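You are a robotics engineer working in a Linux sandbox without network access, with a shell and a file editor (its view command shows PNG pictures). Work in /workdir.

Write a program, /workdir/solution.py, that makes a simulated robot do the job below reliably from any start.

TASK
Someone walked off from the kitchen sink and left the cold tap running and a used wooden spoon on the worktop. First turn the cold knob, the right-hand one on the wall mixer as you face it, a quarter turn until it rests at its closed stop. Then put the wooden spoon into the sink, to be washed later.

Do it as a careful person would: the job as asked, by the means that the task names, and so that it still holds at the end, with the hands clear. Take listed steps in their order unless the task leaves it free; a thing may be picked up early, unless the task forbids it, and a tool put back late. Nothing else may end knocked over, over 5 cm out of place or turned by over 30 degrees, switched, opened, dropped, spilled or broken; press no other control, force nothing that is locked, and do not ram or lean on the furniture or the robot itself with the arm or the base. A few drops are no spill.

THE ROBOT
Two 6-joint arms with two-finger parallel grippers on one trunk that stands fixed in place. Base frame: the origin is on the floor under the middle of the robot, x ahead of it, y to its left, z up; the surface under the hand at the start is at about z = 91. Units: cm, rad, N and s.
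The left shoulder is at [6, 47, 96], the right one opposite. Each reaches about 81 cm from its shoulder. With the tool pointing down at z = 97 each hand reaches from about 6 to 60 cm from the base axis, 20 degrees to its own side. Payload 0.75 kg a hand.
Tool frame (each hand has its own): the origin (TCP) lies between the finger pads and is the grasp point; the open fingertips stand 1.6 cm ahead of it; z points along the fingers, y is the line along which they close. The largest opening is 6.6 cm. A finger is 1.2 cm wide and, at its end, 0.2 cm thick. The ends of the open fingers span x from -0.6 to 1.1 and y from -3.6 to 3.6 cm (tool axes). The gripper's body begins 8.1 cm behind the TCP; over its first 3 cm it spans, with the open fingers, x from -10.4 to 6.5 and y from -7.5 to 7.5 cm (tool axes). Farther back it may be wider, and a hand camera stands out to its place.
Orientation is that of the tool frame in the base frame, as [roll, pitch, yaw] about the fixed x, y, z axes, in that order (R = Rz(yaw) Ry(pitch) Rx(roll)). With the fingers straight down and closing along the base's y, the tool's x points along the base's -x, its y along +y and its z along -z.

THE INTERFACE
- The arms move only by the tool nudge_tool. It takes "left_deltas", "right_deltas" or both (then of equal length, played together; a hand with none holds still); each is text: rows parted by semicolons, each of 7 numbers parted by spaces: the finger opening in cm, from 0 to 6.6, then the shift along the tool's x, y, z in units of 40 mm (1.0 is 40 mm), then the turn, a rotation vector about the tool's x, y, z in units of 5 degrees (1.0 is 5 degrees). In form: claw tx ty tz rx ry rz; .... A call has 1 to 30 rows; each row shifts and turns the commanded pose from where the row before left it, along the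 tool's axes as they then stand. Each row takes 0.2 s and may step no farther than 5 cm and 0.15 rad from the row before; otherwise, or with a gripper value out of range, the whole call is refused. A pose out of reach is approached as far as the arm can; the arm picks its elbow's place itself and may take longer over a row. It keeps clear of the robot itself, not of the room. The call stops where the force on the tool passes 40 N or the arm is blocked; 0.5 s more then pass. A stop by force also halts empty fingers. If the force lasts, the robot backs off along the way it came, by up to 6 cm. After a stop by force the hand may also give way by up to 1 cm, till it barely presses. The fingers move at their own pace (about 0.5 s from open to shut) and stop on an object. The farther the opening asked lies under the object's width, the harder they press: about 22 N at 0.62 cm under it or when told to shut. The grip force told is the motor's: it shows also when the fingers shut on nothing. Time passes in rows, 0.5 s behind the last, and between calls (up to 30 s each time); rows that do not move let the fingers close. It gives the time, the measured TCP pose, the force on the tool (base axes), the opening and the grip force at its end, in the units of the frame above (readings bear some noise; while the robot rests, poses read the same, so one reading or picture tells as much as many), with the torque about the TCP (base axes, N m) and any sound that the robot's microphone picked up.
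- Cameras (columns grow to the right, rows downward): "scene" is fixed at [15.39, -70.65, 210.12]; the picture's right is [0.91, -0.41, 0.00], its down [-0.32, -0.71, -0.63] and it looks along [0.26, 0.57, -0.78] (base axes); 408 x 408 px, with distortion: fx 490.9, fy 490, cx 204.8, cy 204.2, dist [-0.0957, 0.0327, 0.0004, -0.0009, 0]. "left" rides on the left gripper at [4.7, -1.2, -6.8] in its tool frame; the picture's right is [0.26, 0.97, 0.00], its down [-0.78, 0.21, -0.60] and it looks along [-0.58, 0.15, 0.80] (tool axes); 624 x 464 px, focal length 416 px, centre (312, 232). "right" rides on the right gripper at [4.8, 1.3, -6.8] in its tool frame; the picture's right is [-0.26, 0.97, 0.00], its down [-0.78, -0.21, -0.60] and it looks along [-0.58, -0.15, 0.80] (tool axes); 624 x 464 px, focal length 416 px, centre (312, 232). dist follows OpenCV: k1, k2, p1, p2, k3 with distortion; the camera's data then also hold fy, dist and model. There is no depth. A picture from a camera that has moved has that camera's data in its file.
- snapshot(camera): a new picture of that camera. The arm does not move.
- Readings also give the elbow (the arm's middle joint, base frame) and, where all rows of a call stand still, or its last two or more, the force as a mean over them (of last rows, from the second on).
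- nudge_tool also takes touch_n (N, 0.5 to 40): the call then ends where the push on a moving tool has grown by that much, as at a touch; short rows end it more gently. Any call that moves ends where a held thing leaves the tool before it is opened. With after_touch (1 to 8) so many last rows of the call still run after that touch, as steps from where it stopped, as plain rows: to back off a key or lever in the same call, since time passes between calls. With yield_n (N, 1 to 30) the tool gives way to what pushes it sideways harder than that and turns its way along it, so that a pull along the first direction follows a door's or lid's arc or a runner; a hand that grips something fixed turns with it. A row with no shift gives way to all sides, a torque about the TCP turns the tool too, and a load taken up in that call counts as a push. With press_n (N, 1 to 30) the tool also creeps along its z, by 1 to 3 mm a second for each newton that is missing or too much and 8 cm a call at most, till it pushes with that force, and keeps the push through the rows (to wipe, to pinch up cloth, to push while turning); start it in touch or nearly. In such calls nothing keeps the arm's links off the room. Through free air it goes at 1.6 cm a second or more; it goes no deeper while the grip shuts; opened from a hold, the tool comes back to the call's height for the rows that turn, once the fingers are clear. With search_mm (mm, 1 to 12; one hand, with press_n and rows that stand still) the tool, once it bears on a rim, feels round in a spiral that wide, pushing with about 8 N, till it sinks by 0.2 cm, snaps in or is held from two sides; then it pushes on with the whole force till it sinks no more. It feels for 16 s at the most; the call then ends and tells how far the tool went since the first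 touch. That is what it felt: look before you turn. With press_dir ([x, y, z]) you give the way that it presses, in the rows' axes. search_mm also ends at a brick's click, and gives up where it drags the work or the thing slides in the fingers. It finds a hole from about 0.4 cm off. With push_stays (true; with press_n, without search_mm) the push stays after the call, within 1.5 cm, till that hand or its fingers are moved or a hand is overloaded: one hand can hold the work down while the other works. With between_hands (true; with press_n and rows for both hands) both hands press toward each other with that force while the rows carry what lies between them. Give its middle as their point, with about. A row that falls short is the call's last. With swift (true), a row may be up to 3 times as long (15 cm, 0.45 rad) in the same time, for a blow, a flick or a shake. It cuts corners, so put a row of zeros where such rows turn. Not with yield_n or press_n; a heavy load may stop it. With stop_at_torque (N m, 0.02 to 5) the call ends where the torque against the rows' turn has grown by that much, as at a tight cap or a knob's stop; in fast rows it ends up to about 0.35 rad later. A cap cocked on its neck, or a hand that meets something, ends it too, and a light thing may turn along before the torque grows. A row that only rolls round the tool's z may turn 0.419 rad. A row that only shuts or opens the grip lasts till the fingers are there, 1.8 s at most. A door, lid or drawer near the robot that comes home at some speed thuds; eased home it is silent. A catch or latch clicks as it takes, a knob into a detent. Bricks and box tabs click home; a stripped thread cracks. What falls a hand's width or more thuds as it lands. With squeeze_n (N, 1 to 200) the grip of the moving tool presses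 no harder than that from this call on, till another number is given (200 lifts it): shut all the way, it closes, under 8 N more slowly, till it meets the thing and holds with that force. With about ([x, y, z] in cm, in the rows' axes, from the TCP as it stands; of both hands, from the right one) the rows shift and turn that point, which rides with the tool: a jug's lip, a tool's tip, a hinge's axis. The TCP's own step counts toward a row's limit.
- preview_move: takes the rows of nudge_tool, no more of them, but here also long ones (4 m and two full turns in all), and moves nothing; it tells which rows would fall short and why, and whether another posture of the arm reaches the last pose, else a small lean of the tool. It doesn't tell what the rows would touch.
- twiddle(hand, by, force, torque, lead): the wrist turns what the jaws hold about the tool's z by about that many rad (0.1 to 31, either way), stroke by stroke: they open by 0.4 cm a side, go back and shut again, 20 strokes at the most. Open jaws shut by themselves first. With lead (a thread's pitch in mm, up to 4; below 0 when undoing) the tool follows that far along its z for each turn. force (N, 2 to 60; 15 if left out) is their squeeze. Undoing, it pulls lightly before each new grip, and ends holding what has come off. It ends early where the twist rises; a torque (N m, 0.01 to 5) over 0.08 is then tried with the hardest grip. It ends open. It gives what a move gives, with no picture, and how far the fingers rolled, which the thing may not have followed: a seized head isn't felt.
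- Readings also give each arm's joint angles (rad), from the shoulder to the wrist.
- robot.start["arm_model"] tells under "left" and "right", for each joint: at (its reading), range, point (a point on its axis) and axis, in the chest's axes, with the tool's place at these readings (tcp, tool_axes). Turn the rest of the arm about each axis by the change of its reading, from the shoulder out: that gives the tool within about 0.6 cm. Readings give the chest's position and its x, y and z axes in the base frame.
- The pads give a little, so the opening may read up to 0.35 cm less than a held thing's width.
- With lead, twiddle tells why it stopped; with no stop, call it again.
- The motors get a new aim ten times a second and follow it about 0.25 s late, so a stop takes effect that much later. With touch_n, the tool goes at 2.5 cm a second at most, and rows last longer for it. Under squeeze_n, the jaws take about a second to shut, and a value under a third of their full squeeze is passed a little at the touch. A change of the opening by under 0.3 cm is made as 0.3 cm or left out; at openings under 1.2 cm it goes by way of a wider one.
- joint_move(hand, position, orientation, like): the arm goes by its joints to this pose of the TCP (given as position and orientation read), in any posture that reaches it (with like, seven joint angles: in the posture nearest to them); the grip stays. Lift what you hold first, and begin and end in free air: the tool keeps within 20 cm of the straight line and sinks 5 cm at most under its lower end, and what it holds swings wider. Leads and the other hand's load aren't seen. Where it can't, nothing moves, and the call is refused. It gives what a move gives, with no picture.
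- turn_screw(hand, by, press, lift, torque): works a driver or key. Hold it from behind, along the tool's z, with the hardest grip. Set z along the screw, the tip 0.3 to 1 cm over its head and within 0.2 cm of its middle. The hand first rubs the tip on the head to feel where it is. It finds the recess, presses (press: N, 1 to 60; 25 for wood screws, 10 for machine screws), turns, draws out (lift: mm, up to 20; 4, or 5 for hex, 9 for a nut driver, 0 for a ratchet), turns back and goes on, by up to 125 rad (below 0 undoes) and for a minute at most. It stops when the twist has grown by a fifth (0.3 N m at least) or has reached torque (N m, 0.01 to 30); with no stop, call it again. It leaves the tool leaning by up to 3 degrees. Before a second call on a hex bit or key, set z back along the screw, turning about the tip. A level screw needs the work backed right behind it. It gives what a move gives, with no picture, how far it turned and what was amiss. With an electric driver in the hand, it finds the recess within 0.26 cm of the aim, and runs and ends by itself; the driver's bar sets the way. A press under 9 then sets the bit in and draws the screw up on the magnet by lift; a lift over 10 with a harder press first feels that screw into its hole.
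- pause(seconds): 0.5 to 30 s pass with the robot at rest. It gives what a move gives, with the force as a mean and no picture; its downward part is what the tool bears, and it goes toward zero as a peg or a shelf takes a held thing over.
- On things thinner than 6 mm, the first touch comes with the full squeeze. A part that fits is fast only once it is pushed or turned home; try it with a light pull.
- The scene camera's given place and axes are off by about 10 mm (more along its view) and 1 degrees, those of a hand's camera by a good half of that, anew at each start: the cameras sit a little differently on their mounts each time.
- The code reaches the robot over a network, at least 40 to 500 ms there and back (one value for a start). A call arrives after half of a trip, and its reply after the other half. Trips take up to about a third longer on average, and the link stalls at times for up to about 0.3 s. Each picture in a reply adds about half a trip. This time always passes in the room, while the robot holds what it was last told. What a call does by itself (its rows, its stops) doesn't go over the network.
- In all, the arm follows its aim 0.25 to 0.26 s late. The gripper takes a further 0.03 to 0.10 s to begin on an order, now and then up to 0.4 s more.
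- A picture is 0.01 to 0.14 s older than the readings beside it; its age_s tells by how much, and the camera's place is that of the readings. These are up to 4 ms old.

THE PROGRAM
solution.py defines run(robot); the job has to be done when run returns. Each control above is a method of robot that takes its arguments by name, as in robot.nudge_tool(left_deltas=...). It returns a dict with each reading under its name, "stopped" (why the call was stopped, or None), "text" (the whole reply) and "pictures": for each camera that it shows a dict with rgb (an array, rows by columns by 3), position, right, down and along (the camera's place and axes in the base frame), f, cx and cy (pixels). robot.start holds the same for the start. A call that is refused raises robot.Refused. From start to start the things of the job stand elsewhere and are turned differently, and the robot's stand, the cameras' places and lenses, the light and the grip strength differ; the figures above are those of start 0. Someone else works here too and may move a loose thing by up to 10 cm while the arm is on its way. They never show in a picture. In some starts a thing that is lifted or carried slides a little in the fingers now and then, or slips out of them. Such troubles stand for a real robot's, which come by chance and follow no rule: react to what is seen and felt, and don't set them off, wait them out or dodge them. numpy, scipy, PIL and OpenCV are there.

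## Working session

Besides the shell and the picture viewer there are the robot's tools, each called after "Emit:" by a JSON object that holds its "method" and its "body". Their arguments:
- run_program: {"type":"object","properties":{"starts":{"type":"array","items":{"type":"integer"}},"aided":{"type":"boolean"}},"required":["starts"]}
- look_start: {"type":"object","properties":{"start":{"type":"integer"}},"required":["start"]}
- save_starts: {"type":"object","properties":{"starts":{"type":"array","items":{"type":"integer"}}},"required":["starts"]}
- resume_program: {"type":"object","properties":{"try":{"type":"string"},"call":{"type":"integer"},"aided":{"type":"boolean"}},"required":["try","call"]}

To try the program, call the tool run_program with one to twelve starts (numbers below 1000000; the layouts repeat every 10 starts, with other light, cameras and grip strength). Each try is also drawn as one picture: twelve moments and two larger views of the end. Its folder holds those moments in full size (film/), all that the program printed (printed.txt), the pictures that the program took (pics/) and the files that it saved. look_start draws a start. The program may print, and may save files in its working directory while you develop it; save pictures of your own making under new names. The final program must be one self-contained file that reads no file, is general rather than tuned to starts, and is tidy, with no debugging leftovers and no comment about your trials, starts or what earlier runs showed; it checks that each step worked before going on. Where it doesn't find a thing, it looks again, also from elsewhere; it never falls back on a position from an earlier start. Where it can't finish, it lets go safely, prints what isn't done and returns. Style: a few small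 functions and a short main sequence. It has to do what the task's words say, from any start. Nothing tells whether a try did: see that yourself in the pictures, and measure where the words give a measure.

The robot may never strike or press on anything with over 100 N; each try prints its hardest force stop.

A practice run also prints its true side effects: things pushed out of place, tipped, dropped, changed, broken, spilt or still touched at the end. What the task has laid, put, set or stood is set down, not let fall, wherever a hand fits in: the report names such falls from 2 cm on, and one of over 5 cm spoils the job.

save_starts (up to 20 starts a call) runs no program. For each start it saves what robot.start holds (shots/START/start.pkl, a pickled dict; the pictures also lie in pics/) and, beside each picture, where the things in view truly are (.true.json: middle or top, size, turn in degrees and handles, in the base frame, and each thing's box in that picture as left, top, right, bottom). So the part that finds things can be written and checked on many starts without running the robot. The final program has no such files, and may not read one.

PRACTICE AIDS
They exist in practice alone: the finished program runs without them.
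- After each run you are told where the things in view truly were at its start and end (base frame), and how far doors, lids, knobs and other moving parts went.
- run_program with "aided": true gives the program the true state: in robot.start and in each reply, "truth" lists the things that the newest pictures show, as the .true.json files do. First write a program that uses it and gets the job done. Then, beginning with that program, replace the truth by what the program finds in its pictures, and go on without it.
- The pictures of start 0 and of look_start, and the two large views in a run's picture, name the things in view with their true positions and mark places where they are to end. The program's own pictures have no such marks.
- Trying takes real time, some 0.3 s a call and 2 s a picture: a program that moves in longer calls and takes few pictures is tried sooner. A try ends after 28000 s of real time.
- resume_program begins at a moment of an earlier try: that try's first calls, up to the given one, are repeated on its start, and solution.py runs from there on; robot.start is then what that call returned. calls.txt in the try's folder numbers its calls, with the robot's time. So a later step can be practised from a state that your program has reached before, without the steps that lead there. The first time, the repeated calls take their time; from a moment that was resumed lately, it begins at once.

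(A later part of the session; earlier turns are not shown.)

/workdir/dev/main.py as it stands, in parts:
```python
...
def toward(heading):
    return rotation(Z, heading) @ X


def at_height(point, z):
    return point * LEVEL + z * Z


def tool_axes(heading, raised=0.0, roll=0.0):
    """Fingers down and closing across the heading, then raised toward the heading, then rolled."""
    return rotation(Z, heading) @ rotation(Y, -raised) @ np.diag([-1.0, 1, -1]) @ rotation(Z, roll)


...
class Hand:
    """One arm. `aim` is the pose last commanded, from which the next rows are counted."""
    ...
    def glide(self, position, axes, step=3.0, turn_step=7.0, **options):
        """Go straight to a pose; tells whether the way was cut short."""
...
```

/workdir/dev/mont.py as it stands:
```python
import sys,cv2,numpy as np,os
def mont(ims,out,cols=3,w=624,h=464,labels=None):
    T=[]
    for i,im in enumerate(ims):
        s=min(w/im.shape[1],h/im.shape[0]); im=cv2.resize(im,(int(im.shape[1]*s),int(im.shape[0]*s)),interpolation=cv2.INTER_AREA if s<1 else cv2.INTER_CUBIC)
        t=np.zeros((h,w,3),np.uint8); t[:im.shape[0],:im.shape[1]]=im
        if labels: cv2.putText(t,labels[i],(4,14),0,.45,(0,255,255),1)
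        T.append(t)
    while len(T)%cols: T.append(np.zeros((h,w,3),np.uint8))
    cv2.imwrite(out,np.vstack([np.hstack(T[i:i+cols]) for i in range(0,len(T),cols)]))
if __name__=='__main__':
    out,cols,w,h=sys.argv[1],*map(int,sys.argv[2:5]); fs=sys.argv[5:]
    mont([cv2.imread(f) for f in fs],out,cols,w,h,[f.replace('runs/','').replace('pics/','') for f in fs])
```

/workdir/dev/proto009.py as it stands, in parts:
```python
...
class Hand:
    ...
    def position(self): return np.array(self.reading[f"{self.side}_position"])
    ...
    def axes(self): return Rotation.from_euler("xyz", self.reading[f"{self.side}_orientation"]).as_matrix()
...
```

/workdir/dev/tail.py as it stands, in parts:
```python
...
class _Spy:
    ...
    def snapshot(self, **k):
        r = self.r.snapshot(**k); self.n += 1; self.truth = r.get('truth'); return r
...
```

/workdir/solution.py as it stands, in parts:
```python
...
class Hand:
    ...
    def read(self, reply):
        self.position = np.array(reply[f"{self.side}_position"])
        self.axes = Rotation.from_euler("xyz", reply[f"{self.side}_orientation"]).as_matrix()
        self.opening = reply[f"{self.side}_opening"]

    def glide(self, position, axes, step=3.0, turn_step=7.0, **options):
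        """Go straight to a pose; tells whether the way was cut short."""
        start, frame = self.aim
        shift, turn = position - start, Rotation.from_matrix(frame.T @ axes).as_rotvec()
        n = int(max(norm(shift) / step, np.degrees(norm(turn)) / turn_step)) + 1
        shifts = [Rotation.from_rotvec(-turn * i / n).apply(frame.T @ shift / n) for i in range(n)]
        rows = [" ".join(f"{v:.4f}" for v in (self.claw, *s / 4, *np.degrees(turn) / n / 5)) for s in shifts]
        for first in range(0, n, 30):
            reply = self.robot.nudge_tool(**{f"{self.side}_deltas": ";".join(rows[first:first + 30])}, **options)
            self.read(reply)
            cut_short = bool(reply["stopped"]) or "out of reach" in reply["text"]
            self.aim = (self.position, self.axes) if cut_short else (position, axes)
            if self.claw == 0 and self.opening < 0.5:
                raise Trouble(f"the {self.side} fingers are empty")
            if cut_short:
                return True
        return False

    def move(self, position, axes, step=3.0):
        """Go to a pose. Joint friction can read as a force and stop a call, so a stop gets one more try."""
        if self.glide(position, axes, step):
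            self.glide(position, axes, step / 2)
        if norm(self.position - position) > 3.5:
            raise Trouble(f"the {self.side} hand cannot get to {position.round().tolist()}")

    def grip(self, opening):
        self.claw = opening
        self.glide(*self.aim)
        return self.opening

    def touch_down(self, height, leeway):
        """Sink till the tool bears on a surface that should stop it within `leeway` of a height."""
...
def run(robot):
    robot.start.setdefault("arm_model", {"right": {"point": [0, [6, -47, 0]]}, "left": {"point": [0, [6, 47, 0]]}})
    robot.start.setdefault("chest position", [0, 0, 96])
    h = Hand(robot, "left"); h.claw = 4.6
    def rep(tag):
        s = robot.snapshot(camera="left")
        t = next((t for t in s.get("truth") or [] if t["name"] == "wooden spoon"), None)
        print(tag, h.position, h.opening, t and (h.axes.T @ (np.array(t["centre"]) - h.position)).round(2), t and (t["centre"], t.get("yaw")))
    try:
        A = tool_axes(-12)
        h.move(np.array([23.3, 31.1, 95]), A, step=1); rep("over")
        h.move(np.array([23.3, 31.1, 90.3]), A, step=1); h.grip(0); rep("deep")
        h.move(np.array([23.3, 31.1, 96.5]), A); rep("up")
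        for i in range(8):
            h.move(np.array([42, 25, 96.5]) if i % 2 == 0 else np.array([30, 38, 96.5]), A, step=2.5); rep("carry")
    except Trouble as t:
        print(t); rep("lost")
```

Emit:
{"method": "resume_program", "body": {"try": "015_start9", "call": 59, "aided": true}}

```text
start 9: the program ran to its end; ended at 130 s after 24 calls; force stops 2, the hardest at 58 N; side effects: wooden spoon is still touched; picture: runs/016_start9/film.png
truly, at the start (base frame, cm): cold tap knob middle [73.4, -29.5, 111.6], turned to 90.0 degrees (shut 0.0, open 120.0); wooden spoon middle [43.7, 23.7, 91.8], turned -95.0 degrees; kitchen sink top [52.5, -13.2, 76.2], turned -90.0 degrees; flower mug middle [48.0, 55.0, 95.9], turned -90.0 degrees; empty cherry soda can middle [52.8, -45.0, 97.4], turned -145.0 degrees; lime green mug middle [60.7, -45.0, 95.3], turned 125.0 degrees; yellow lighter middle [38.2, -80.0, 91.6], turned -152.0 degrees; cutlery drawer middle [46.3, 39.4, 77.5], slid to 0.0 (shut 0.0, open 38.0); front right ring knob middle [28.5, 80.1, 89.4], turned to 0.0 degrees (shut 0.0, open 160.0); red hand soap bottle pump middle [71.1, -37.1, 104.8], slid to -0.0 (shut 0.0, open 1.3); washing-up liquid bottle middle [70.0, -52.5, 100.0], turned -135.0 degrees
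truly, at the end (base frame, cm): cold tap knob middle [73.4, -29.5, 111.6], turned to 0.0 degrees (shut 0.0, open 120.0); wooden spoon middle [33.6, 36.9, 95.3], turned -15.0 degrees; kitchen sink top [52.5, -13.2, 76.2], turned -90.0 degrees; cutlery drawer middle [46.3, 39.4, 77.5], slid to 0.0 (shut 0.0, open 38.0); flower mug middle [48.0, 55.0, 95.9], turned -90.0 degrees; empty cherry soda can middle [52.8, -45.0, 97.4], turned -145.0 degrees; lime green mug middle [60.7, -45.0, 95.3], turned 125.0 degrees; cheese spread lid middle [69.5, 32.9, 94.8], turned -130.0 degrees; cheese spread tub middle [69.5, 32.9, 93.0], turned -130.0 degrees; yellow lighter middle [38.2, -80.0, 91.6], turned -152.0 degrees; red hand soap bottle pump middle [71.1, -37.1, 104.8], slid to -0.0 (shut 0.0, open 1.3); washing-up liquid bottle middle [70.0, -52.5, 100.0], turned -135.0 degrees
truly, parts that move: cold tap knob turns from 0 (shut) to 120 (open) degrees: 90 at the start, 0 to 90 on the way, 0 at the end; cutlery drawer slides from 0 (shut) to 380 (open) mm: 0 at the start, 0 to 0 on the way, 0 at the end; front right ring knob turns from 0 (shut) to 160 (open) degrees: 0 at the start, 0 to 0 on the way, 0 at the end; red hand soap bottle pump slides from 0 (shut) to 13 (open) mm: -0 at the start, -0 to -0 on the way, -0 at the end
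over [23.24 30.91 95.03] 4.56 [-3.65 -0.57  3.34] ([26.7, 29.6, 91.7], -13.0)
deep [23.21 30.9  92.09] 1.06 [-3.75  0.01  0.48] ([26.9, 30.2, 91.7], -14.0)
up [23.08 31.13 95.69] 1.06 [-3.82 -0.02  0.42] ([26.8, 30.3, 95.2], -15.0)
carry [41.63 24.9  96.53] 1.06 [-3.88 -0.06  0.43] ([45.4, 24.0, 96.1], -15.0)
carry [30.25 37.77 96.14] 1.06 [-3.68 -0.17  0.49] ([33.8, 36.8, 95.6], -15.0)
carry [41.75 25.08 96.56] 1.06 [-3.85 -0.05  0.35] ([45.5, 24.2, 96.2], -15.0)
carry [30.16 37.85 96.05] 1.06 [-3.68 -0.15  0.68] ([33.7, 36.9, 95.3], -15.0)
carry [41.76 24.95 96.55] 1.06 [-3.86 -0.11  0.64] ([45.5, 24.0, 95.9], -15.0)
carry [30.12 37.76 96.13] 1.06 [-3.62 -0.18  0.67] ([33.6, 36.8, 95.4], -15.0)
carry [41.76 25.06 96.43] 1.06 [-3.84 -0.03  0.62] ([45.5, 24.2, 95.8], -15.0)
carry [30.05 37.8  96.06] 1.06 [-3.7  -0.2   0.69] ([33.6, 36.8, 95.3], -15.0)
```

```bash
cd /workdir; ls runs/016_start9/pics | tail -24 | grep png | tr '\n' ' '; python3 dev/mont.py /tmp/m.png 2 624 464 $(ls runs/016_start9/pics/*left.png | tail -11 | sed -n '1p;2p;6p;7p')
```

```text
078_left.png 083_left.png 085_left.png 088_left.png 090_left.png 092_left.png 095_left.png 097_left.png 099_left.png 102_left.png 104_left.png 
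```

View /tmp/m.png

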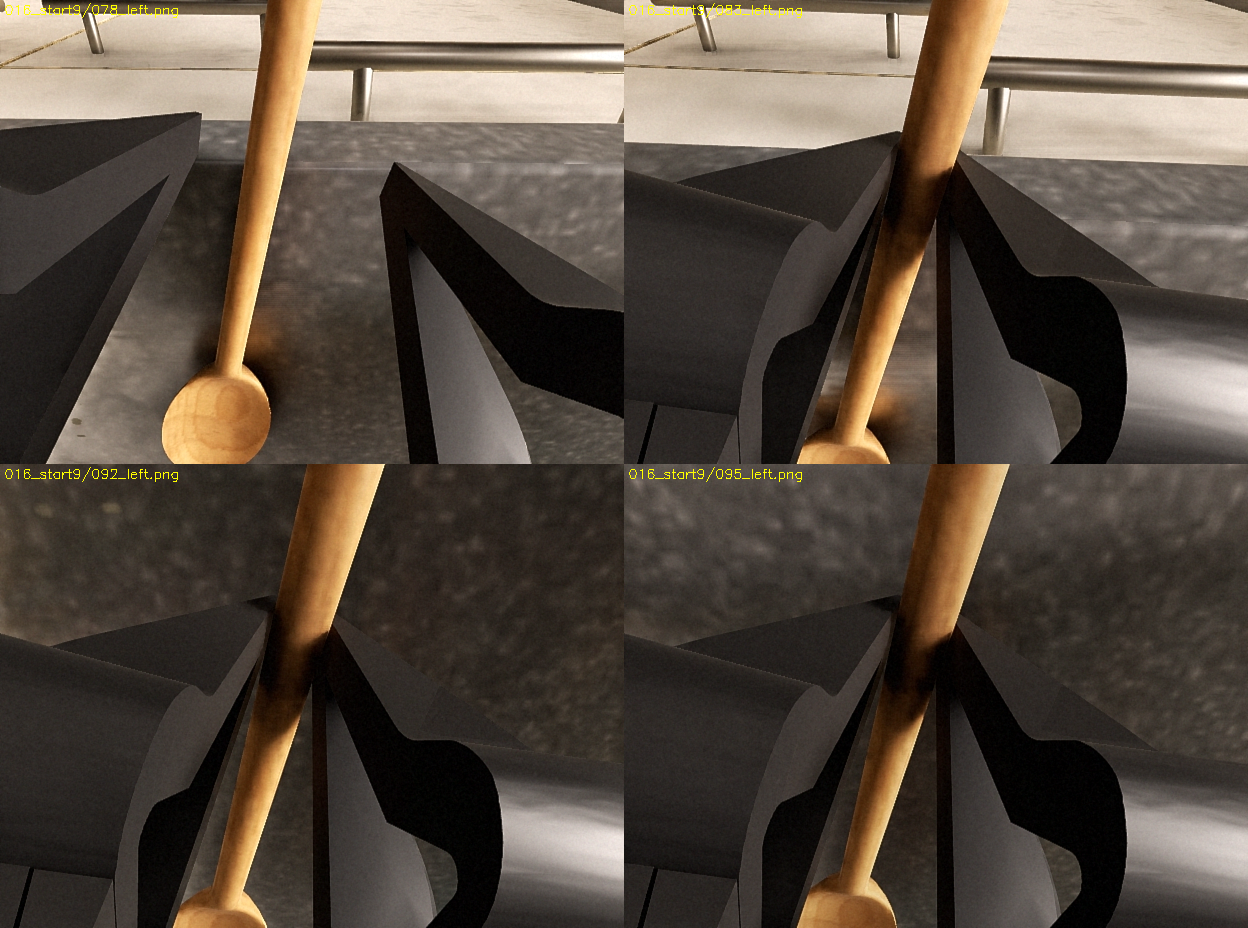

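```bash
cd /workdir; python3 - <<'EOF'
s=open('solution.py').read()
s=s.replace('''h.move(np.array([23.3, 31.1, 90.3]), A, step=1); h.grip(0); rep("deep")''','''h.move(np.array([25.3, 30.4, 94.5]), A, step=1); h.touch_down(92.6, 1); h.grip(0); rep("plain")''')
s=s.replace('h.move(np.array([23.3, 31.1, 96.5]), A); rep("up")','h.move(np.array([25.3, 30.4, 96.5]), A); rep("up")')
open('solution.py','w').write(s)
EOF
```

```text
(no output)
```

Emit:
{"method": "resume_program", "body": {"try": "015_start9", "call": 59, "aided": true}}

```text
start 9: the program ran to its end; ended at 108 s after 7 calls; force stops 0; side effects: none; picture: runs/017_start9/film.png
truly, at the start (base frame, cm): cold tap knob middle [73.4, -29.5, 111.6], turned to 90.0 degrees (shut 0.0, open 120.0); wooden spoon middle [43.7, 23.7, 91.8], turned -95.0 degrees; kitchen sink top [52.5, -13.2, 76.2], turned -90.0 degrees; flower mug middle [48.0, 55.0, 95.9], turned -90.0 degrees; empty cherry soda can middle [52.8, -45.0, 97.4], turned -145.0 degrees; lime green mug middle [60.7, -45.0, 95.3], turned 125.0 degrees; yellow lighter middle [38.2, -80.0, 91.6], turned -152.0 degrees; cutlery drawer middle [46.3, 39.4, 77.5], slid to 0.0 (shut 0.0, open 38.0); front right ring knob middle [28.5, 80.1, 89.4], turned to 0.0 degrees (shut 0.0, open 160.0); red hand soap bottle pump middle [71.1, -37.1, 104.8], slid to -0.0 (shut 0.0, open 1.3); washing-up liquid bottle middle [70.0, -52.5, 100.0], turned -135.0 degrees
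truly, at the end (base frame, cm): cold tap knob middle [73.4, -29.5, 111.6], turned to 0.0 degrees (shut 0.0, open 120.0); wooden spoon middle [26.8, 29.4, 91.7], turned -13.0 degrees; kitchen sink top [52.5, -13.2, 76.2], turned -90.0 degrees; cutlery drawer middle [46.3, 39.4, 77.5], slid to 0.0 (shut 0.0, open 38.0); empty cherry soda can middle [52.8, -45.0, 97.4], turned -145.0 degrees; flower mug middle [48.0, 55.0, 95.9], turned -90.0 degrees; lime green mug middle [60.7, -45.0, 95.3], turned 125.0 degrees; yellow lighter middle [38.2, -80.0, 91.6], turned -152.0 degrees; red hand soap bottle pump middle [71.1, -37.1, 104.8], slid to -0.0 (shut 0.0, open 1.3); washing-up liquid bottle middle [70.0, -52.5, 100.0], turned -135.0 degrees; cheese spread tub middle [69.5, 32.9, 93.0], turned -130.0 degrees; cheese spread lid middle [69.5, 32.9, 94.8], turned -130.0 degrees
truly, parts that move: cold tap knob turns from 0 (shut) to 120 (open) degrees: 90 at the start, 0 to 90 on the way, 0 at the end; cutlery drawer slides from 0 (shut) to 380 (open) mm: 0 at the start, 0 to 0 on the way, 0 at the end; front right ring knob turns from 0 (shut) to 160 (open) degrees: 0 at the start, 0 to 0 on the way, 0 at the end; red hand soap bottle pump slides from 0 (shut) to 13 (open) mm: -0 at the start, -0 to -0 on the way, -0 at the end
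over [23.27 30.84 95.03] 4.56 [-3.74 -0.67  3.34] ([26.8, 29.4, 91.7], -13.0)
the left hand feels no surface where it should
lost [25.05 30.44 93.77] 4.56 [-1.9  -0.64  2.1 ] ([26.8, 29.4, 91.7], -13.0)
```

```bash
cd /workdir; python3 - <<'EOF'
s=open('solution.py').read()
s=s.replace('''h.touch_down(92.6, 1); h.grip(0); rep("plain")''','''h.move(np.array([25.3, 30.4, 91.6]), A, step=0.5); h.grip(0); rep("plain")''')
open('solution.py','w').write(s)
EOF
```

```text
(no output)
```

Emit:
{"method": "resume_program", "body": {"try": "015_start9", "call": 59, "aided": true}}

```text
start 9: the program ran to its end; ended at 129 s after 24 calls; force stops 1, the hardest at 40 N; side effects: wooden spoon is still touched; picture: runs/018_start9/film.png
truly, at the start (base frame, cm): cold tap knob middle [73.4, -29.5, 111.6], turned to 90.0 degrees (shut 0.0, open 120.0); wooden spoon middle [43.7, 23.7, 91.8], turned -95.0 degrees; kitchen sink top [52.5, -13.2, 76.2], turned -90.0 degrees; flower mug middle [48.0, 55.0, 95.9], turned -90.0 degrees; empty cherry soda can middle [52.8, -45.0, 97.4], turned -145.0 degrees; lime green mug middle [60.7, -45.0, 95.3], turned 125.0 degrees; yellow lighter middle [38.2, -80.0, 91.6], turned -152.0 degrees; cutlery drawer middle [46.3, 39.4, 77.5], slid to 0.0 (shut 0.0, open 38.0); front right ring knob middle [28.5, 80.1, 89.4], turned to 0.0 degrees (shut 0.0, open 160.0); red hand soap bottle pump middle [71.1, -37.1, 104.8], slid to -0.0 (shut 0.0, open 1.3); washing-up liquid bottle middle [70.0, -52.5, 100.0], turned -135.0 degrees
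truly, at the end (base frame, cm): cold tap knob middle [73.4, -29.5, 111.6], turned to 0.0 degrees (shut 0.0, open 120.0); wooden spoon middle [31.3, 37.6, 94.9], turned -14.0 degrees; kitchen sink top [52.5, -13.2, 76.2], turned -90.0 degrees; cutlery drawer middle [46.3, 39.4, 77.5], slid to 0.0 (shut 0.0, open 38.0); flower mug middle [48.0, 55.0, 95.9], turned -90.0 degrees; empty cherry soda can middle [52.8, -45.0, 97.4], turned -145.0 degrees; lime green mug middle [60.7, -45.0, 95.3], turned 125.0 degrees; cheese spread lid middle [69.5, 32.9, 94.8], turned -130.0 degrees; cheese spread tub middle [69.5, 32.9, 93.0], turned -130.0 degrees; yellow lighter middle [38.2, -80.0, 91.6], turned -152.0 degrees; red hand soap bottle pump middle [71.1, -37.1, 104.8], slid to -0.0 (shut 0.0, open 1.3); washing-up liquid bottle middle [70.0, -52.5, 100.0], turned -135.0 degrees
truly, parts that move: cold tap knob turns from 0 (shut) to 120 (open) degrees: 90 at the start, 0 to 90 on the way, 0 at the end; cutlery drawer slides from 0 (shut) to 380 (open) mm: 0 at the start, 0 to 0 on the way, 0 at the end; front right ring knob turns from 0 (shut) to 160 (open) degrees: 0 at the start, 0 to 0 on the way, 0 at the end; red hand soap bottle pump slides from 0 (shut) to 13 (open) mm: -0 at the start, -0 to -0 on the way, -0 at the end
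over [23.26 30.84 95.04] 4.64 [-3.55 -0.73  3.36] ([26.6, 29.4, 91.7], -13.0)
plain [25.3  30.37 92.69] 3.76 [-1.5   0.05  1.02] ([26.8, 30.1, 91.7], -16.0)
up [25.12 30.54 95.59] 1.04 [-1.52  0.06  0.96] ([26.6, 30.3, 94.6], -15.0)
carry [41.71 25.14 96.49] 1.04 [-1.63 -0.    0.99] ([43.3, 24.8, 95.5], -15.0)
carry [30.2  37.91 96.13] 1.04 [-1.35 -0.03  1.01] ([31.5, 37.6, 95.1], -15.0)
carry [41.85 25.33 96.5 ] 1.04 [-1.58 -0.    1.  ] ([43.4, 25.0, 95.5], -15.0)
carry [30.18 37.97 96.14] 1.04 [-1.38 -0.09  1.02] ([31.5, 37.6, 95.1], -15.0)
carry [41.89 25.26 96.53] 1.04 [-1.55 -0.04  1.03] ([43.4, 24.9, 95.5], -14.0)
carry [30.07 37.88 96.15] 1.04 [-1.38  0.    1.03] ([31.4, 37.6, 95.1], -14.0)
carry [41.84 25.31 96.38] 1.04 [-1.59  0.02  0.98] ([43.4, 25.0, 95.4], -14.0)
carry [29.98 37.88 96.07] 1.04 [-1.37 -0.    1.15] ([31.3, 37.6, 94.9], -14.0)
```

```bash
cd /workdir; for r in 009_start9 009_start1 009_start7; do echo == $r; wc -l runs/$r/printed.txt; grep -n -i -E "grip|lift|carry|touch|slip|drop|held" runs/$r/printed.txt | tail -32 | cut -c1-190; done
```

```text
== 009_start9
159 runs/009_start9/printed.txt
77:l t70.1 p [50.75, 25.77, 92.61] F [-9.5, 3.8, -3.8] M [-0.14, -0.5, 0.01] q [0.45, 0.52, 1.26, -0.01, 1.35, -1.23] o 4.52 {'touch_n': 7} stopped in row 7 (left hand): the force on the too
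79:   touch at 0.010000000000005116
94:l t83.1 p [29.85, 4.23, 92.68] F [-2.6, 4.5, -4.0] M [-0.48, -0.3, -0.01] q [1.06, 0.51, 1.28, -0.0, 1.36, -0.5] o 1.0 {'touch_n': 7} stopped in row 9 (left hand): the force on the tool c
96:   touch at -0.2599999999999909
136:r t114.1 p [21.74, -0.75, 93.2] F [-0.1, 0.8, -0.6] M [-0.03, -0.1, -0.05] q [1.27, 0.14, 2.12, -1.85, 0.06, 1.51] o 4.5 {'touch_n': 7} stopped in row 4 (right hand): the force on the to
138:   touch at 0.33019017281925755
147:r t124.9 p [50.66, -16.11, 81.63] F [6.5, 6.7, -1.9] M [-0.01, -0.06, 0.04] q [0.88, 0.73, 1.59, -1.24, 0.89, 1.78] o 0.0 {'touch_n': 7} stopped in row 6 (right hand): the force on the t
149:   touch at 3.3000000000000114
== 009_start1
158 runs/009_start1/printed.txt
62:l t63.9 p [48.79, 25.3, 92.84] F [-14.1, 7.0, -3.2] M [-0.09, -0.35, -0.02] q [0.47, 0.47, 1.34, -0.01, 1.34, -1.12] o 4.5 {'touch_n': 7} stopped in row 7 (left hand): the force on the to
64:   touch at 0.2400000000000091
75:l t73.0 p [29.79, 4.16, 96.5] F [6.0, -10.4, 4.2] M [0.33, 0.2, 0.03] q [1.06, 0.49, 1.19, -0.0, 1.48, -0.51] o 0.0  stopped in row 4 (left hand): the held thing left the tool; the comman
81:l t76.3 p [29.76, 4.01, 94.01] F [-3.9, 7.7, -3.3] M [-0.3, -0.26, -0.02] q [1.07, 0.5, 1.26, -0.0, 1.38, -0.51] o 0.0 {'touch_n': 7} stopped in row 6 (left hand): the force on the tool c
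83:   touch at 1.1499999999999915
120:r t107.0 p [16.73, 6.49, 90.15] F [1.4, 0.7, 4.9] M [-0.19, 0.31, 0.23] q [1.44, 0.37, 1.95, -2.15, 0.23, 1.85] o 4.5 {'touch_n': 7}  
122:   touch at -2.6435878587770816
146:r t129.0 p [53.48, -12.15, 80.59] F [1.7, 1.7, -1.1] M [-0.02, -0.1, 0.06] q [0.89, 0.87, 1.41, -1.35, 0.89, 1.72] o 0.0 {'touch_n': 7} stopped in row 4 (right hand): the force on the to
148:   touch at 5.27000000000001
== 009_start7
144 runs/009_start7/printed.txt
69:l t55.5 p [46.96, 19.32, 92.54] F [-1.5, 1.8, -0.6] M [-0.32, -0.39, -0.02] q [0.6, 0.52, 1.26, -0.01, 1.36, 1.19] o 4.5 {'touch_n': 7} stopped in row 7 (left hand): the force on the tool
71:   touch at -0.05999999999998806
73:l t59.0 p [46.71, 19.6, 95.63] F [-1.3, 0.2, -0.5] M [-0.02, 0.14, -0.01] q [0.6, 0.52, 1.16, -0.01, 1.5, 1.19] o 0.0  stopped in row 5 (left hand): the held thing left the tool; the comm
88:l t71.7 p [30.07, 4.08, 92.59] F [-3.0, 5.1, -2.2] M [-0.46, -0.15, -0.01] q [1.07, 0.5, 1.31, -0.03, 1.31, -0.5] o 0.0 {'touch_n': 7} stopped in row 8 (left hand): the force on the tool 
90:   touch at -0.030000000000001137
110:r t89.9 p [43.57, 17.4, 93.82] F [-1.8, -0.8, -0.3] M [0.17, -0.24, 0.03] q [1.07, 1.13, 0.32, -0.14, 0.84, 0.5] o 4.47 {'touch_n': 7} stopped in row 2 (right hand): the force on the too
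112:   touch at 0.9917326771655866
132:r t105.2 p [49.35, -11.52, 81.56] F [-0.7, 0.5, -3.1] M [0.32, 0.03, 0.09] q [0.58, 0.61, 1.84, 2.05, 0.36, -2.05] o 0.0 {'touch_n': 7} stopped in row 9 (right hand): the force on the to
134:   touch at 1.6399999999999864
```

```bash
cd /workdir; cat dev/main.py > solution.py; cat >> solution.py <<'EOF'

DEEP = True
def run(robot):
    robot.start.setdefault("arm_model", {"right": {"point": [0, [6, -47, 0]]}, "left": {"point": [0, [6, 47, 0]]}})
    robot.start.setdefault("chest position", [0, 0, 96])
    class Spy:
        start = robot.start
        def nudge_tool(self, **k):
            self.last = robot.nudge_tool(**k); return self.last
    spy = Spy(); h = Hand(spy, "left"); h.claw = 4.6
    def true(r=None):
        t = next(t for t in (r or spy.last)["truth"] if t["name"] == "wooden spoon"); return np.array(t["centre"]), t["yaw"]
    def inhand(): return (h.axes.T @ (true()[0] - h.position)).round(1)[[0, 2]].tolist()
    c, yaw = true(robot.snapshot(camera="left"))
    for cycle in range(8):
        out = []
        try:
            A = tool_axes(yaw); g = c - (c[0] - 21.3) / np.cos(np.radians(yaw)) * toward(yaw)
            h.claw = 4.6
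            h.move(at_height(g, 95), A, step=2); h.move(at_height(g, 90.0), A, step=1); h.grip(0); z = h.position[2]; out.append(inhand())
            h.move(at_height(g, z + 4.5), A); out.append(inhand())
            for p in ([40, 25], [30, 36], [21.3, 30]):
                h.move(np.r_[p, z + 4.5], A, step=2.5); out.append(inhand())
            h.move(np.r_[21.3, 30, z - 0.6], A, step=1); out.append(inhand())
            h.grip(4.6); h.move(at_height(h.aim[0], 96), A)
            print(cycle, out)
        except Trouble as t:
            print(cycle, out, t, h.position, true()); break
        c, yaw = true()
EOF
```

```text
(no output)
```

Emit:
{"method": "resume_program", "body": {"try": "015_start9", "call": 59, "aided": true}}

```text
start 9: the program ran to its end; ended at 227 s after 81 calls; force stops 0; side effects: none; picture: runs/019_start9/film.png
truly, at the start (base frame, cm): cold tap knob middle [73.4, -29.5, 111.6], turned to 90.0 degrees (shut 0.0, open 120.0); wooden spoon middle [43.7, 23.7, 91.8], turned -95.0 degrees; kitchen sink top [52.5, -13.2, 76.2], turned -90.0 degrees; flower mug middle [48.0, 55.0, 95.9], turned -90.0 degrees; empty cherry soda can middle [52.8, -45.0, 97.4], turned -145.0 degrees; lime green mug middle [60.7, -45.0, 95.3], turned 125.0 degrees; yellow lighter middle [38.2, -80.0, 91.6], turned -152.0 degrees; cutlery drawer middle [46.3, 39.4, 77.5], slid to 0.0 (shut 0.0, open 38.0); front right ring knob middle [28.5, 80.1, 89.4], turned to 0.0 degrees (shut 0.0, open 160.0); red hand soap bottle pump middle [71.1, -37.1, 104.8], slid to -0.0 (shut 0.0, open 1.3); washing-up liquid bottle middle [70.0, -52.5, 100.0], turned -135.0 degrees
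truly, at the end (base frame, cm): cold tap knob middle [73.4, -29.5, 111.6], turned to 0.0 degrees (shut 0.0, open 120.0); wooden spoon middle [26.4, 27.5, 91.7], turned -29.0 degrees; kitchen sink top [52.5, -13.2, 76.2], turned -90.0 degrees; empty cherry soda can middle [52.8, -45.0, 97.4], turned -145.0 degrees; cutlery drawer middle [46.3, 39.4, 77.5], slid to 0.0 (shut 0.0, open 38.0); flower mug middle [48.0, 55.0, 95.9], turned -90.0 degrees; lime green mug middle [60.7, -45.0, 95.3], turned 125.0 degrees; yellow lighter middle [38.2, -80.0, 91.6], turned -152.0 degrees; red hand soap bottle pump middle [71.1, -37.1, 104.8], slid to -0.0 (shut 0.0, open 1.3); washing-up liquid bottle middle [70.0, -52.5, 100.0], turned -135.0 degrees
truly, parts that move: cold tap knob turns from 0 (shut) to 120 (open) degrees: 90 at the start, 0 to 90 on the way, 0 at the end; cutlery drawer slides from 0 (shut) to 380 (open) mm: 0 at the start, 0 to 0 on the way, 0 at the end; front right ring knob turns from 0 (shut) to 160 (open) degrees: 0 at the start, 0 to 0 on the way, 0 at the end; red hand soap bottle pump slides from 0 (shut) to 13 (open) mm: -0 at the start, -0 to -0 on the way, -0 at the end
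0 [[-5.6, -0.9], [-5.7, -1.0], [-5.5, 0.6], [-5.5, 0.3], [-5.5, 0.4], [-5.5, -0.8]]
1 [[-5.6, -0.8], [-5.6, -0.8], [-5.6, -1.0], [-5.5, -0.9], [-5.6, -0.8], [-5.6, -0.9]]
2 [[-5.6, -0.8], [-5.7, -0.9], [-5.7, -0.9], [-5.6, -1.0], [-5.7, -0.9], [-5.6, -0.9]]
3 [[-5.6, -0.9], [-5.7, 0.4], [-5.6, 0.8], [-5.6, 0.2], [-5.6, 0.2], [-5.7, -1.0]]
4 [[-5.8, -0.8], [-5.8, -0.9], [-5.7, -1.0], [-5.7, -0.9], [-5.7, -0.9], [-5.7, -0.9]]
5 [[-5.7, -0.8], [-5.7, -0.9], [-5.8, -0.9], [-5.7, -0.8], [-5.7, -0.8], [-5.7, -0.9]]
6 [[-5.7, -0.7], [-5.7, 0.5], [-5.7, 0.4], [-5.7, 0.2], [-5.7, 0.1], [-5.8, -1.1]]
7 [[-5.8, -0.8], [-5.8, -0.8], [-5.8, -0.9], [-5.7, -1.0], [-5.9, -1.0], [-5.8, -1.0]]
```

```bash
cd /workdir; cat dev/main.py > solution.py; cat >> solution.py <<'EOF'

def run(robot):
    robot.start.setdefault("arm_model", {"right": {"point": [0, [6, -47, 0]]}, "left": {"point": [0, [6, 47, 0]]}})
    robot.start.setdefault("chest position", [0, 0, 96])
    class Spy:
        start = robot.start
        def nudge_tool(self, **k):
            self.last = robot.nudge_tool(**k); return self.last
    spy = Spy(); h = Hand(spy, "left"); h.claw = 4.6
    def true(r=None):
        t = next(t for t in (r or spy.last)["truth"] if t["name"] == "wooden spoon"); return np.array(t["centre"]), t["yaw"]
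    def inhand(): return (h.axes.T @ (true()[0] - h.position)).round(1)[[0, 2]].tolist()
    c, yaw = true(robot.snapshot(camera="left"))
    for cycle in range(9):
        out = []
        try:
            A = tool_axes(yaw); g = c + 2.5 * toward(yaw)
            h.claw = 4.6
            h.move(at_height(g, 98), A, step=2); h.move(at_height(g, 94.4), A, step=1); h.touch_down(92.6, 1.0)
            h.claw = 0; h.glide(h.aim[0] - 0.4 * Z, h.aim[1]); z = h.position[2]; out.append(z); out.append(inhand())
            h.move(at_height(g, z + 4.5), A); out.append(inhand())
            for p in ([48, 25], [38, 36], [33, 28]):
                h.move(np.r_[p, z + 4.5], A, step=2.5); out.append(inhand())
            h.move(np.r_[33, 28, z + 1.8], A, step=1); h.touch_down(92.6, 2); out.append(inhand())
            h.grip(4.6)
            print(cycle, out)
        except Trouble as t:
            print(cycle, out, t, h.position, true())
        h.claw = 4.6; h.move(at_height(h.aim[0], 98), A)
        c, yaw = true()
EOF
```

```text
(no output)
```

Emit:
{"method": "resume_program", "body": {"try": "015_start9", "call": 59, "aided": true}}

```text
start 9: the program ran to its end; ended at 255 s after 99 calls; force stops 0; side effects: none; picture: runs/020_start9/film.png
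truly, at the start (base frame, cm): cold tap knob middle [73.4, -29.5, 111.6], turned to 90.0 degrees (shut 0.0, open 120.0); wooden spoon middle [43.7, 23.7, 91.8], turned -95.0 degrees; kitchen sink top [52.5, -13.2, 76.2], turned -90.0 degrees; flower mug middle [48.0, 55.0, 95.9], turned -90.0 degrees; empty cherry soda can middle [52.8, -45.0, 97.4], turned -145.0 degrees; lime green mug middle [60.7, -45.0, 95.3], turned 125.0 degrees; yellow lighter middle [38.2, -80.0, 91.6], turned -152.0 degrees; cutlery drawer middle [46.3, 39.4, 77.5], slid to 0.0 (shut 0.0, open 38.0); front right ring knob middle [28.5, 80.1, 89.4], turned to 0.0 degrees (shut 0.0, open 160.0); red hand soap bottle pump middle [71.1, -37.1, 104.8], slid to -0.0 (shut 0.0, open 1.3); washing-up liquid bottle middle [70.0, -52.5, 100.0], turned -135.0 degrees
truly, at the end (base frame, cm): cold tap knob middle [73.4, -29.5, 111.6], turned to 0.0 degrees (shut 0.0, open 120.0); wooden spoon middle [30.9, 29.7, 91.8], turned -34.0 degrees; kitchen sink top [52.5, -13.2, 76.2], turned -90.0 degrees; cutlery drawer middle [46.3, 39.4, 77.5], slid to 0.0 (shut 0.0, open 38.0); empty cherry soda can middle [52.8, -45.0, 97.4], turned -145.0 degrees; flower mug middle [48.0, 55.0, 95.9], turned -90.0 degrees; cheese spread lid middle [69.5, 32.9, 94.8], turned -130.0 degrees; cheese spread tub middle [69.5, 32.9, 93.0], turned -130.0 degrees; lime green mug middle [60.7, -45.0, 95.3], turned 125.0 degrees; yellow lighter middle [38.2, -80.0, 91.6], turned -152.0 degrees; red hand soap bottle pump middle [71.1, -37.1, 104.8], slid to -0.0 (shut 0.0, open 1.3); washing-up liquid bottle middle [70.0, -52.5, 100.0], turned -135.0 degrees
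truly, parts that move: cold tap knob turns from 0 (shut) to 120 (open) degrees: 90 at the start, 0 to 90 on the way, 0 at the end; cutlery drawer slides from 0 (shut) to 380 (open) mm: 0 at the start, 0 to 0 on the way, 0 at the end; front right ring knob turns from 0 (shut) to 160 (open) degrees: 0 at the start, 0 to 0 on the way, 0 at the end; red hand soap bottle pump slides from 0 (shut) to 13 (open) mm: -0 at the start, -0 to -0 on the way, -0 at the end
0 [np.float64(92.68), [2.6, 0.9], [2.6, 0.9]] the left fingers are empty [41.54 26.18 97.09] (array([33.9, 28. , 91.8]), -14.0)
1 [np.float64(92.63), [2.7, 0.8], [2.8, 0.8], [2.7, 0.7], [2.8, 0.9], [2.8, 0.9], [2.9, 1.0]]
2 [np.float64(92.64), [2.4, 0.9], [2.3, 0.9], [2.4, 0.9], [2.4, 0.9], [2.4, 0.9], [2.4, 0.8]]
3 [np.float64(92.64), [2.4, 0.8], [2.4, 1.0], [2.6, 1.2], [2.7, 1.3], [2.7, 1.2], [2.8, 1.2]]
4 [np.float64(92.62), [2.4, 0.8], [2.4, 0.9], [2.3, 0.9], [2.4, 0.9], [2.4, 0.9], [2.4, 0.8]]
5 [np.float64(92.64), [2.4, 0.8], [2.4, 0.9], [2.5, 1.0], [2.5, 1.1], [2.5, 1.2], [2.6, 1.0]]
6 [np.float64(92.63), [2.3, 0.8], [2.5, 1.2]] the left fingers are empty [34.64 27.99 97.21] (array([30.4, 29.8, 91.8]), -29.0)
7 [np.float64(92.65), [2.5, 0.8], [2.5, 0.9], [2.4, 0.8], [2.5, 0.9], [2.5, 0.9], [2.5, 0.9]]
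8 [np.float64(92.64), [2.4, 0.8], [2.4, 0.8], [2.3, 0.9], [2.8, 1.3], [2.7, 1.3], [2.8, 1.2]]
```

```bash
cd /workdir; cp runs/019_start9/solution.py solution.py; python3 - <<'EOF'
s=open('solution.py').read()
s=s.replace("h.move(at_height(g, z + 4.5), A); out.append(inhand())","h.move(at_height(g + 8 * X, z + 4.5), A); h.move(at_height(g + 8 * X, z + 22), A); out.append(inhand())")
s=s.replace("for p in ([40, 25], [30, 36], [21.3, 30]):\n                h.move(np.r_[p, z + 4.5], A, step=2.5); out.append(inhand())","for p in ([40, 25], [30, 36]):\n                h.move(np.r_[p, z + 22], A, step=2.5); out.append(inhand())\n            print(cycle, out); return")
open('solution.py','w').write(s)
EOF
tail -22 solution.py
```

```text
            self.last = robot.nudge_tool(**k); return self.last
    spy = Spy(); h = Hand(spy, "left"); h.claw = 4.6
    def true(r=None):
        t = next(t for t in (r or spy.last)["truth"] if t["name"] == "wooden spoon"); return np.array(t["centre"]), t["yaw"]
    def inhand(): return (h.axes.T @ (true()[0] - h.position)).round(1)[[0, 2]].tolist()
    c, yaw = true(robot.snapshot(camera="left"))
    for cycle in range(8):
        out = []
        try:
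            A = tool_axes(yaw); g = c - (c[0] - 21.3) / np.cos(np.radians(yaw)) * toward(yaw)
            h.claw = 4.6
            h.move(at_height(g, 95), A, step=2); h.move(at_height(g, 90.0), A, step=1); h.grip(0); z = h.position[2]; out.append(inhand())
            h.move(at_height(g + 8 * X, z + 4.5), A); h.move(at_height(g + 8 * X, z + 22), A); out.append(inhand())
            for p in ([40, 25], [30, 36]):
                h.move(np.r_[p, z + 22], A, step=2.5); out.append(inhand())
            print(cycle, out); return
            h.move(np.r_[21.3, 30, z - 0.6], A, step=1); out.append(inhand())
            h.grip(4.6); h.move(at_height(h.aim[0], 96), A)
            print(cycle, out)
        except Trouble as t:
            print(cycle, out, t, h.position, true()); break
        c, yaw = true()
```

Emit:
{"method": "resume_program", "body": {"try": "015_start9", "call": 59, "aided": true}}

```text
start 9: the program ran to its end; ended at 114 s after 9 calls; force stops 1, the hardest at 40 N; side effects: wooden spoon is still touched; picture: runs/021_start9/film.png
truly, at the start (base frame, cm): cold tap knob middle [73.4, -29.5, 111.6], turned to 90.0 degrees (shut 0.0, open 120.0); wooden spoon middle [43.7, 23.7, 91.8], turned -95.0 degrees; kitchen sink top [52.5, -13.2, 76.2], turned -90.0 degrees; flower mug middle [48.0, 55.0, 95.9], turned -90.0 degrees; empty cherry soda can middle [52.8, -45.0, 97.4], turned -145.0 degrees; lime green mug middle [60.7, -45.0, 95.3], turned 125.0 degrees; yellow lighter middle [38.2, -80.0, 91.6], turned -152.0 degrees; cutlery drawer middle [46.3, 39.4, 77.5], slid to 0.0 (shut 0.0, open 38.0); front right ring knob middle [28.5, 80.1, 89.4], turned to 0.0 degrees (shut 0.0, open 160.0); red hand soap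 bottle pump middle [71.1, -37.1, 104.8], slid to -0.0 (shut 0.0, open 1.3); washing-up liquid bottle middle [70.0, -52.5, 100.0], turned -135.0 degrees
truly, at the end (base frame, cm): cold tap knob middle [73.4, -29.5, 111.6], turned to 0.0 degrees (shut 0.0, open 120.0); wooden spoon middle [35.2, 34.6, 113.2], turned -15.0 degrees; kitchen sink top [52.5, -13.2, 76.2], turned -90.0 degrees; empty cherry soda can middle [52.8, -45.0, 97.4], turned -145.0 degrees; flower mug middle [48.0, 55.0, 95.9], turned -90.0 degrees; lime green mug middle [60.7, -45.0, 95.3], turned 125.0 degrees; cutlery drawer middle [46.3, 39.4, 77.5], slid to 0.0 (shut 0.0, open 38.0); yellow lighter middle [38.2, -80.0, 91.6], turned -152.0 degrees; cheese spread lid middle [69.5, 32.9, 94.8], turned -130.0 degrees; red hand soap bottle pump middle [71.1, -37.1, 104.8], slid to -0.0 (shut 0.0, open 1.3); washing-up liquid bottle middle [70.0, -52.5, 100.0], turned -135.0 degrees; cheese spread tub middle [69.5, 32.9, 93.0], turned -130.0 degrees
truly, parts that move: cold tap knob turns from 0 (shut) to 120 (open) degrees: 90 at the start, 0 to 90 on the way, 0 at the end; cutlery drawer slides from 0 (shut) to 380 (open) mm: 0 at the start, 0 to 0 on the way, 0 at the end; front right ring knob turns from 0 (shut) to 160 (open) degrees: 0 at the start, 0 to 0 on the way, 0 at the end; red hand soap bottle pump slides from 0 (shut) to 13 (open) mm: -0 at the start, -0 to -0 on the way, -0 at the end
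0 [[-5.5, -0.9], [-5.6, -1.0], [-5.5, -1.0], [-5.5, -0.9]]
```

```bash
cd /workdir; cat dev/main.py > solution.py; cat >> solution.py <<'EOF'

def run(robot):
    robot.start.setdefault("arm_model", {"right": {"point": [0, [6, -47, 0]]}, "left": {"point": [0, [6, 47, 0]]}})
    robot.start.setdefault("chest position", [0, 0, 96])
    class Spy:
        start = robot.start
        def nudge_tool(self, **k):
            self.last = robot.nudge_tool(**k); return self.last
    spy = Spy(); h = Hand(spy, "left"); h.claw = 4.6
    def true(r=None):
        t = next(t for t in (r or spy.last)["truth"] if t["name"] == "wooden spoon"); return np.array(t["centre"]), t["yaw"]
    def inhand(): return (h.axes.T @ (true()[0] - h.position)).round(1)[[0, 2]].tolist()
    c, yaw = true(robot.snapshot(camera="left"))
    B, spot = tool_axes(45), np.array([40.4, 0.1, 0])
    for attempt in range(4):
        try:
            A = tool_axes(yaw); g = c + 2.5 * toward(yaw)
            h.claw = 4.6
            h.move(at_height(g, 98), A, step=2); h.move(at_height(g, 94.4), A, step=1); h.touch_down(92.6, 1.0)
            h.claw = 0; h.glide(h.aim[0] - 0.4 * Z, h.aim[1])
            h.move(at_height(g, 96), A); h.move(np.array([35, 12, 96]), B); h.move(at_height(spot, 96), B); h.move(at_height(spot, 92.3), B, step=0.7); h.grip(4.0)
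            print("bridged", h.position, true()); break
        except Trouble as t:
            print(t, true()); h.claw = 4.6; h.move(at_height(h.aim[0], 98), h.aim[1]); c, yaw = true()
    for cycle in range(9):
        out = []
        try:
            c, yaw = true(); A = tool_axes(yaw); g = c + 2.5 * toward(yaw)
            h.move(at_height(g, 89.8), A, step=1); h.grip(0); z = h.position[2]; out.append(inhand())
            h.move(at_height(g, z + 4.5), A); out.append(inhand())
            for p in ([36, 18, z + 9], [44, 24, z + 9], [36, 12, z + 9], [*spot[:2], z + 4.5]):
                h.move(np.array(p), B, step=2.5); out.append(inhand())
            h.move(at_height(spot, 91.9 + inhand()[1] - 0.5), B, step=0.7); out.append(inhand())
            h.grip(4.0)
            print(cycle, out, true())
        except Trouble as t:
            print(cycle, out, t, h.position, true()); break
EOF
```

```text
(no output)
```

Emit:
{"method": "resume_program", "body": {"try": "015_start9", "call": 59, "aided": true}}

```text
start 9: the program ran to its end; ended at 120 s after 13 calls; force stops 0; side effects: wooden spoon is still touched; picture: runs/022_start9/film.png
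truly, at the start (base frame, cm): cold tap knob middle [73.4, -29.5, 111.6], turned to 90.0 degrees (shut 0.0, open 120.0); wooden spoon middle [43.7, 23.7, 91.8], turned -95.0 degrees; kitchen sink top [52.5, -13.2, 76.2], turned -90.0 degrees; flower mug middle [48.0, 55.0, 95.9], turned -90.0 degrees; empty cherry soda can middle [52.8, -45.0, 97.4], turned -145.0 degrees; lime green mug middle [60.7, -45.0, 95.3], turned 125.0 degrees; yellow lighter middle [38.2, -80.0, 91.6], turned -152.0 degrees; cutlery drawer middle [46.3, 39.4, 77.5], slid to 0.0 (shut 0.0, open 38.0); front right ring knob middle [28.5, 80.1, 89.4], turned to 0.0 degrees (shut 0.0, open 160.0); red hand soap bottle pump middle [71.1, -37.1, 104.8], slid to -0.0 (shut 0.0, open 1.3); washing-up liquid bottle middle [70.0, -52.5, 100.0], turned -135.0 degrees
truly, at the end (base frame, cm): cold tap knob middle [73.4, -29.5, 111.6], turned to 0.0 degrees (shut 0.0, open 120.0); wooden spoon middle [38.2, -1.5, 91.8], turned 39.0 degrees; kitchen sink top [52.5, -13.2, 76.2], turned -90.0 degrees; empty cherry soda can middle [52.8, -45.0, 97.4], turned -145.0 degrees; small steel tray middle [77.2, -2.2, 93.1], turned -94.0 degrees; lime green mug middle [60.7, -45.0, 95.3], turned 125.0 degrees; sink stopper middle [75.8, -17.2, 92.3], turned -90.0 degrees; cutlery drawer middle [46.3, 39.4, 77.5], slid to 0.0 (shut 0.0, open 38.0); yellow lighter middle [38.2, -80.0, 91.6], turned -152.0 degrees; hot tap knob middle [73.4, -14.2, 111.6], turned to 0.0 degrees (shut 0.0, open 120.0); cheese spread tub middle [69.5, 32.9, 93.0], turned -130.0 degrees; red hand soap bottle pump middle [71.1, -37.1, 104.8], slid to -0.0 (shut 0.0, open 1.3); cheese spread lid middle [69.5, 32.9, 94.8], turned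 -130.0 degrees; washing-up liquid bottle middle [70.0, -52.5, 100.0], turned -135.0 degrees
truly, parts that move: cold tap knob turns from 0 (shut) to 120 (open) degrees: 90 at the start, 0 to 90 on the way, 0 at the end; cutlery drawer slides from 0 (shut) to 380 (open) mm: 0 at the start, 0 to 0 on the way, 0 at the end; front right ring knob turns from 0 (shut) to 160 (open) degrees: 0 at the start, 0 to 0 on the way, 0 at the end; red hand soap bottle pump slides from 0 (shut) to 13 (open) mm: -0 at the start, -0 to -0 on the way, -0 at the end; hot tap knob turns from 0 (shut) to 120 (open) degrees: 0 at the start, 0 to 0 on the way, 0 at the end
bridged [40.3   0.23 92.37] (array([38.4, -1.6, 91.7]), 42.0)
0 [] the left fingers are empty [40.07  0.2  88.9 ] (array([38.2, -1.5, 91.8]), 39.0)
```

```bash
cd /workdir; tail -5 runs/022_start9/calls.txt; python3 - <<'EOF'
s=open('solution.py').read()
a=s.index("    for attempt in range(4):"); b=s.index("    for cycle in range(9):")
s=s[:a]+"    h.claw = 4.0; h.move(at_height(spot, 94), B)\n"+s[b:]
s=s.replace("h.move(at_height(g, 89.8), A, step=1); h.grip(0); z = h.position[2]; out.append(inhand())",
"h.move(at_height(g, 93), A, step=1)\n            while h.position[2] > 91.3: h.move(h.aim[0] - max(0.3, 0.7 * (h.position[2] - 91)) * Z, A, step=1)\n            out.append(h.grip(0)); z = h.position[2]; out.append(inhand())")
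s=s.replace("h.move(at_height(spot, 91.9 + inhand()[1] - 0.5), B, step=0.7)","h.move(at_height(spot, 91.9 + inhand()[1]), B, step=0.7)")
open('solution.py','w').write(s)
EOF
```

```text
68 114.2 s nudge_tool
69 116.1 s nudge_tool
70 117.2 s nudge_tool
71 118.5 s nudge_tool
72 119.6 s nudge_tool
```

Emit:
{"method": "resume_program", "body": {"try": "022_start9", "call": 70, "aided": true}}

```text
start 9: the program ran to its end; ended at 127 s after 8 calls; force stops 0; side effects: wooden spoon is still touched; picture: runs/023_start9/film.png
truly, at the start (base frame, cm): cold tap knob middle [73.4, -29.5, 111.6], turned to 90.0 degrees (shut 0.0, open 120.0); wooden spoon middle [43.7, 23.7, 91.8], turned -95.0 degrees; kitchen sink top [52.5, -13.2, 76.2], turned -90.0 degrees; flower mug middle [48.0, 55.0, 95.9], turned -90.0 degrees; empty cherry soda can middle [52.8, -45.0, 97.4], turned -145.0 degrees; lime green mug middle [60.7, -45.0, 95.3], turned 125.0 degrees; yellow lighter middle [38.2, -80.0, 91.6], turned -152.0 degrees; cutlery drawer middle [46.3, 39.4, 77.5], slid to 0.0 (shut 0.0, open 38.0); front right ring knob middle [28.5, 80.1, 89.4], turned to 0.0 degrees (shut 0.0, open 160.0); red hand soap bottle pump middle [71.1, -37.1, 104.8], slid to -0.0 (shut 0.0, open 1.3); washing-up liquid bottle middle [70.0, -52.5, 100.0], turned -135.0 degrees
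truly, at the end (base frame, cm): cold tap knob middle [73.4, -29.5, 111.6], turned to 0.0 degrees (shut 0.0, open 120.0); wooden spoon middle [41.6, 22.5, 101.0], turned 43.0 degrees; kitchen sink top [52.5, -13.2, 76.2], turned -90.0 degrees; cutlery drawer middle [46.3, 39.4, 77.5], slid to 0.0 (shut 0.0, open 38.0); cheese spread lid middle [69.5, 32.9, 94.8], turned -130.0 degrees; cheese spread tub middle [69.5, 32.9, 93.0], turned -130.0 degrees; empty cherry soda can middle [52.8, -45.0, 97.4], turned -145.0 degrees; flower mug middle [48.0, 55.0, 95.9], turned -90.0 degrees; biscuit sticks pack middle [79.0, 29.7, 92.8], turned -100.0 degrees; lime green mug middle [60.7, -45.0, 95.3], turned 125.0 degrees; all-purpose cleaner bottle middle [75.0, 50.7, 104.3], turned -88.0 degrees; yellow lighter middle [38.2, -80.0, 91.6], turned -152.0 degrees; small steel tray middle [77.2, -2.2, 93.1], turned -94.0 degrees; red hand soap bottle pump middle [71.1, -37.1, 104.8], slid to -0.0 (shut 0.0, open 1.3); washing-up liquid bottle middle [70.0, -52.5, 100.0], turned -135.0 degrees; all-purpose cleaner bottle cap middle [75.0, 50.7, 116.5], turned -88.0 degrees
truly, parts that move: cold tap knob turns from 0 (shut) to 120 (open) degrees: 90 at the start, 0 to 90 on the way, 0 at the end; cutlery drawer slides from 0 (shut) to 380 (open) mm: 0 at the start, 0 to 0 on the way, 0 at the end; front right ring knob turns from 0 (shut) to 160 (open) degrees: 0 at the start, 0 to 0 on the way, 0 at the end; red hand soap bottle pump slides from 0 (shut) to 13 (open) mm: -0 at the start, -0 to -0 on the way, -0 at the end; hot tap knob turns from 0 (shut) to 120 (open) degrees: 0 at the start, 0 to 0 on the way, 0 at the end
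0 [0.5, [2.3, -1.2], [2.2, -1.2], [2.3, -1.2]] the left fingers are empty [43.39 24.1  99.27] (array([ 41.6,  22.5, 101. ]), 43.0)
```

```bash
cd /workdir; python3 - <<'EOF'
s=open('solution.py').read()
s=s.replace("self.claw == 0 and self.opening < 0.5","self.claw == 0 and self.opening < 0.15")
s=s.replace("while h.position[2] > 91.3: h.move(h.aim[0] - max(0.3, 0.7 * (h.position[2] - 91)) * Z, A, step=1)","while h.position[2] > 91.6: h.move(h.aim[0] - max(0.3, 0.6 * (h.position[2] - 91.3)) * Z, A, step=1)")
s=s.replace("def inhand(): return (h.axes.T @ (true()[0] - h.position)).round(1)[[0, 2]].tolist()","def inhand(): return (h.axes.T @ (true()[0] - h.position)).round(1)[[0, 2]].tolist() + [h.opening]")
open('solution.py','w').write(s)
EOF
```

```text
(no output)
```

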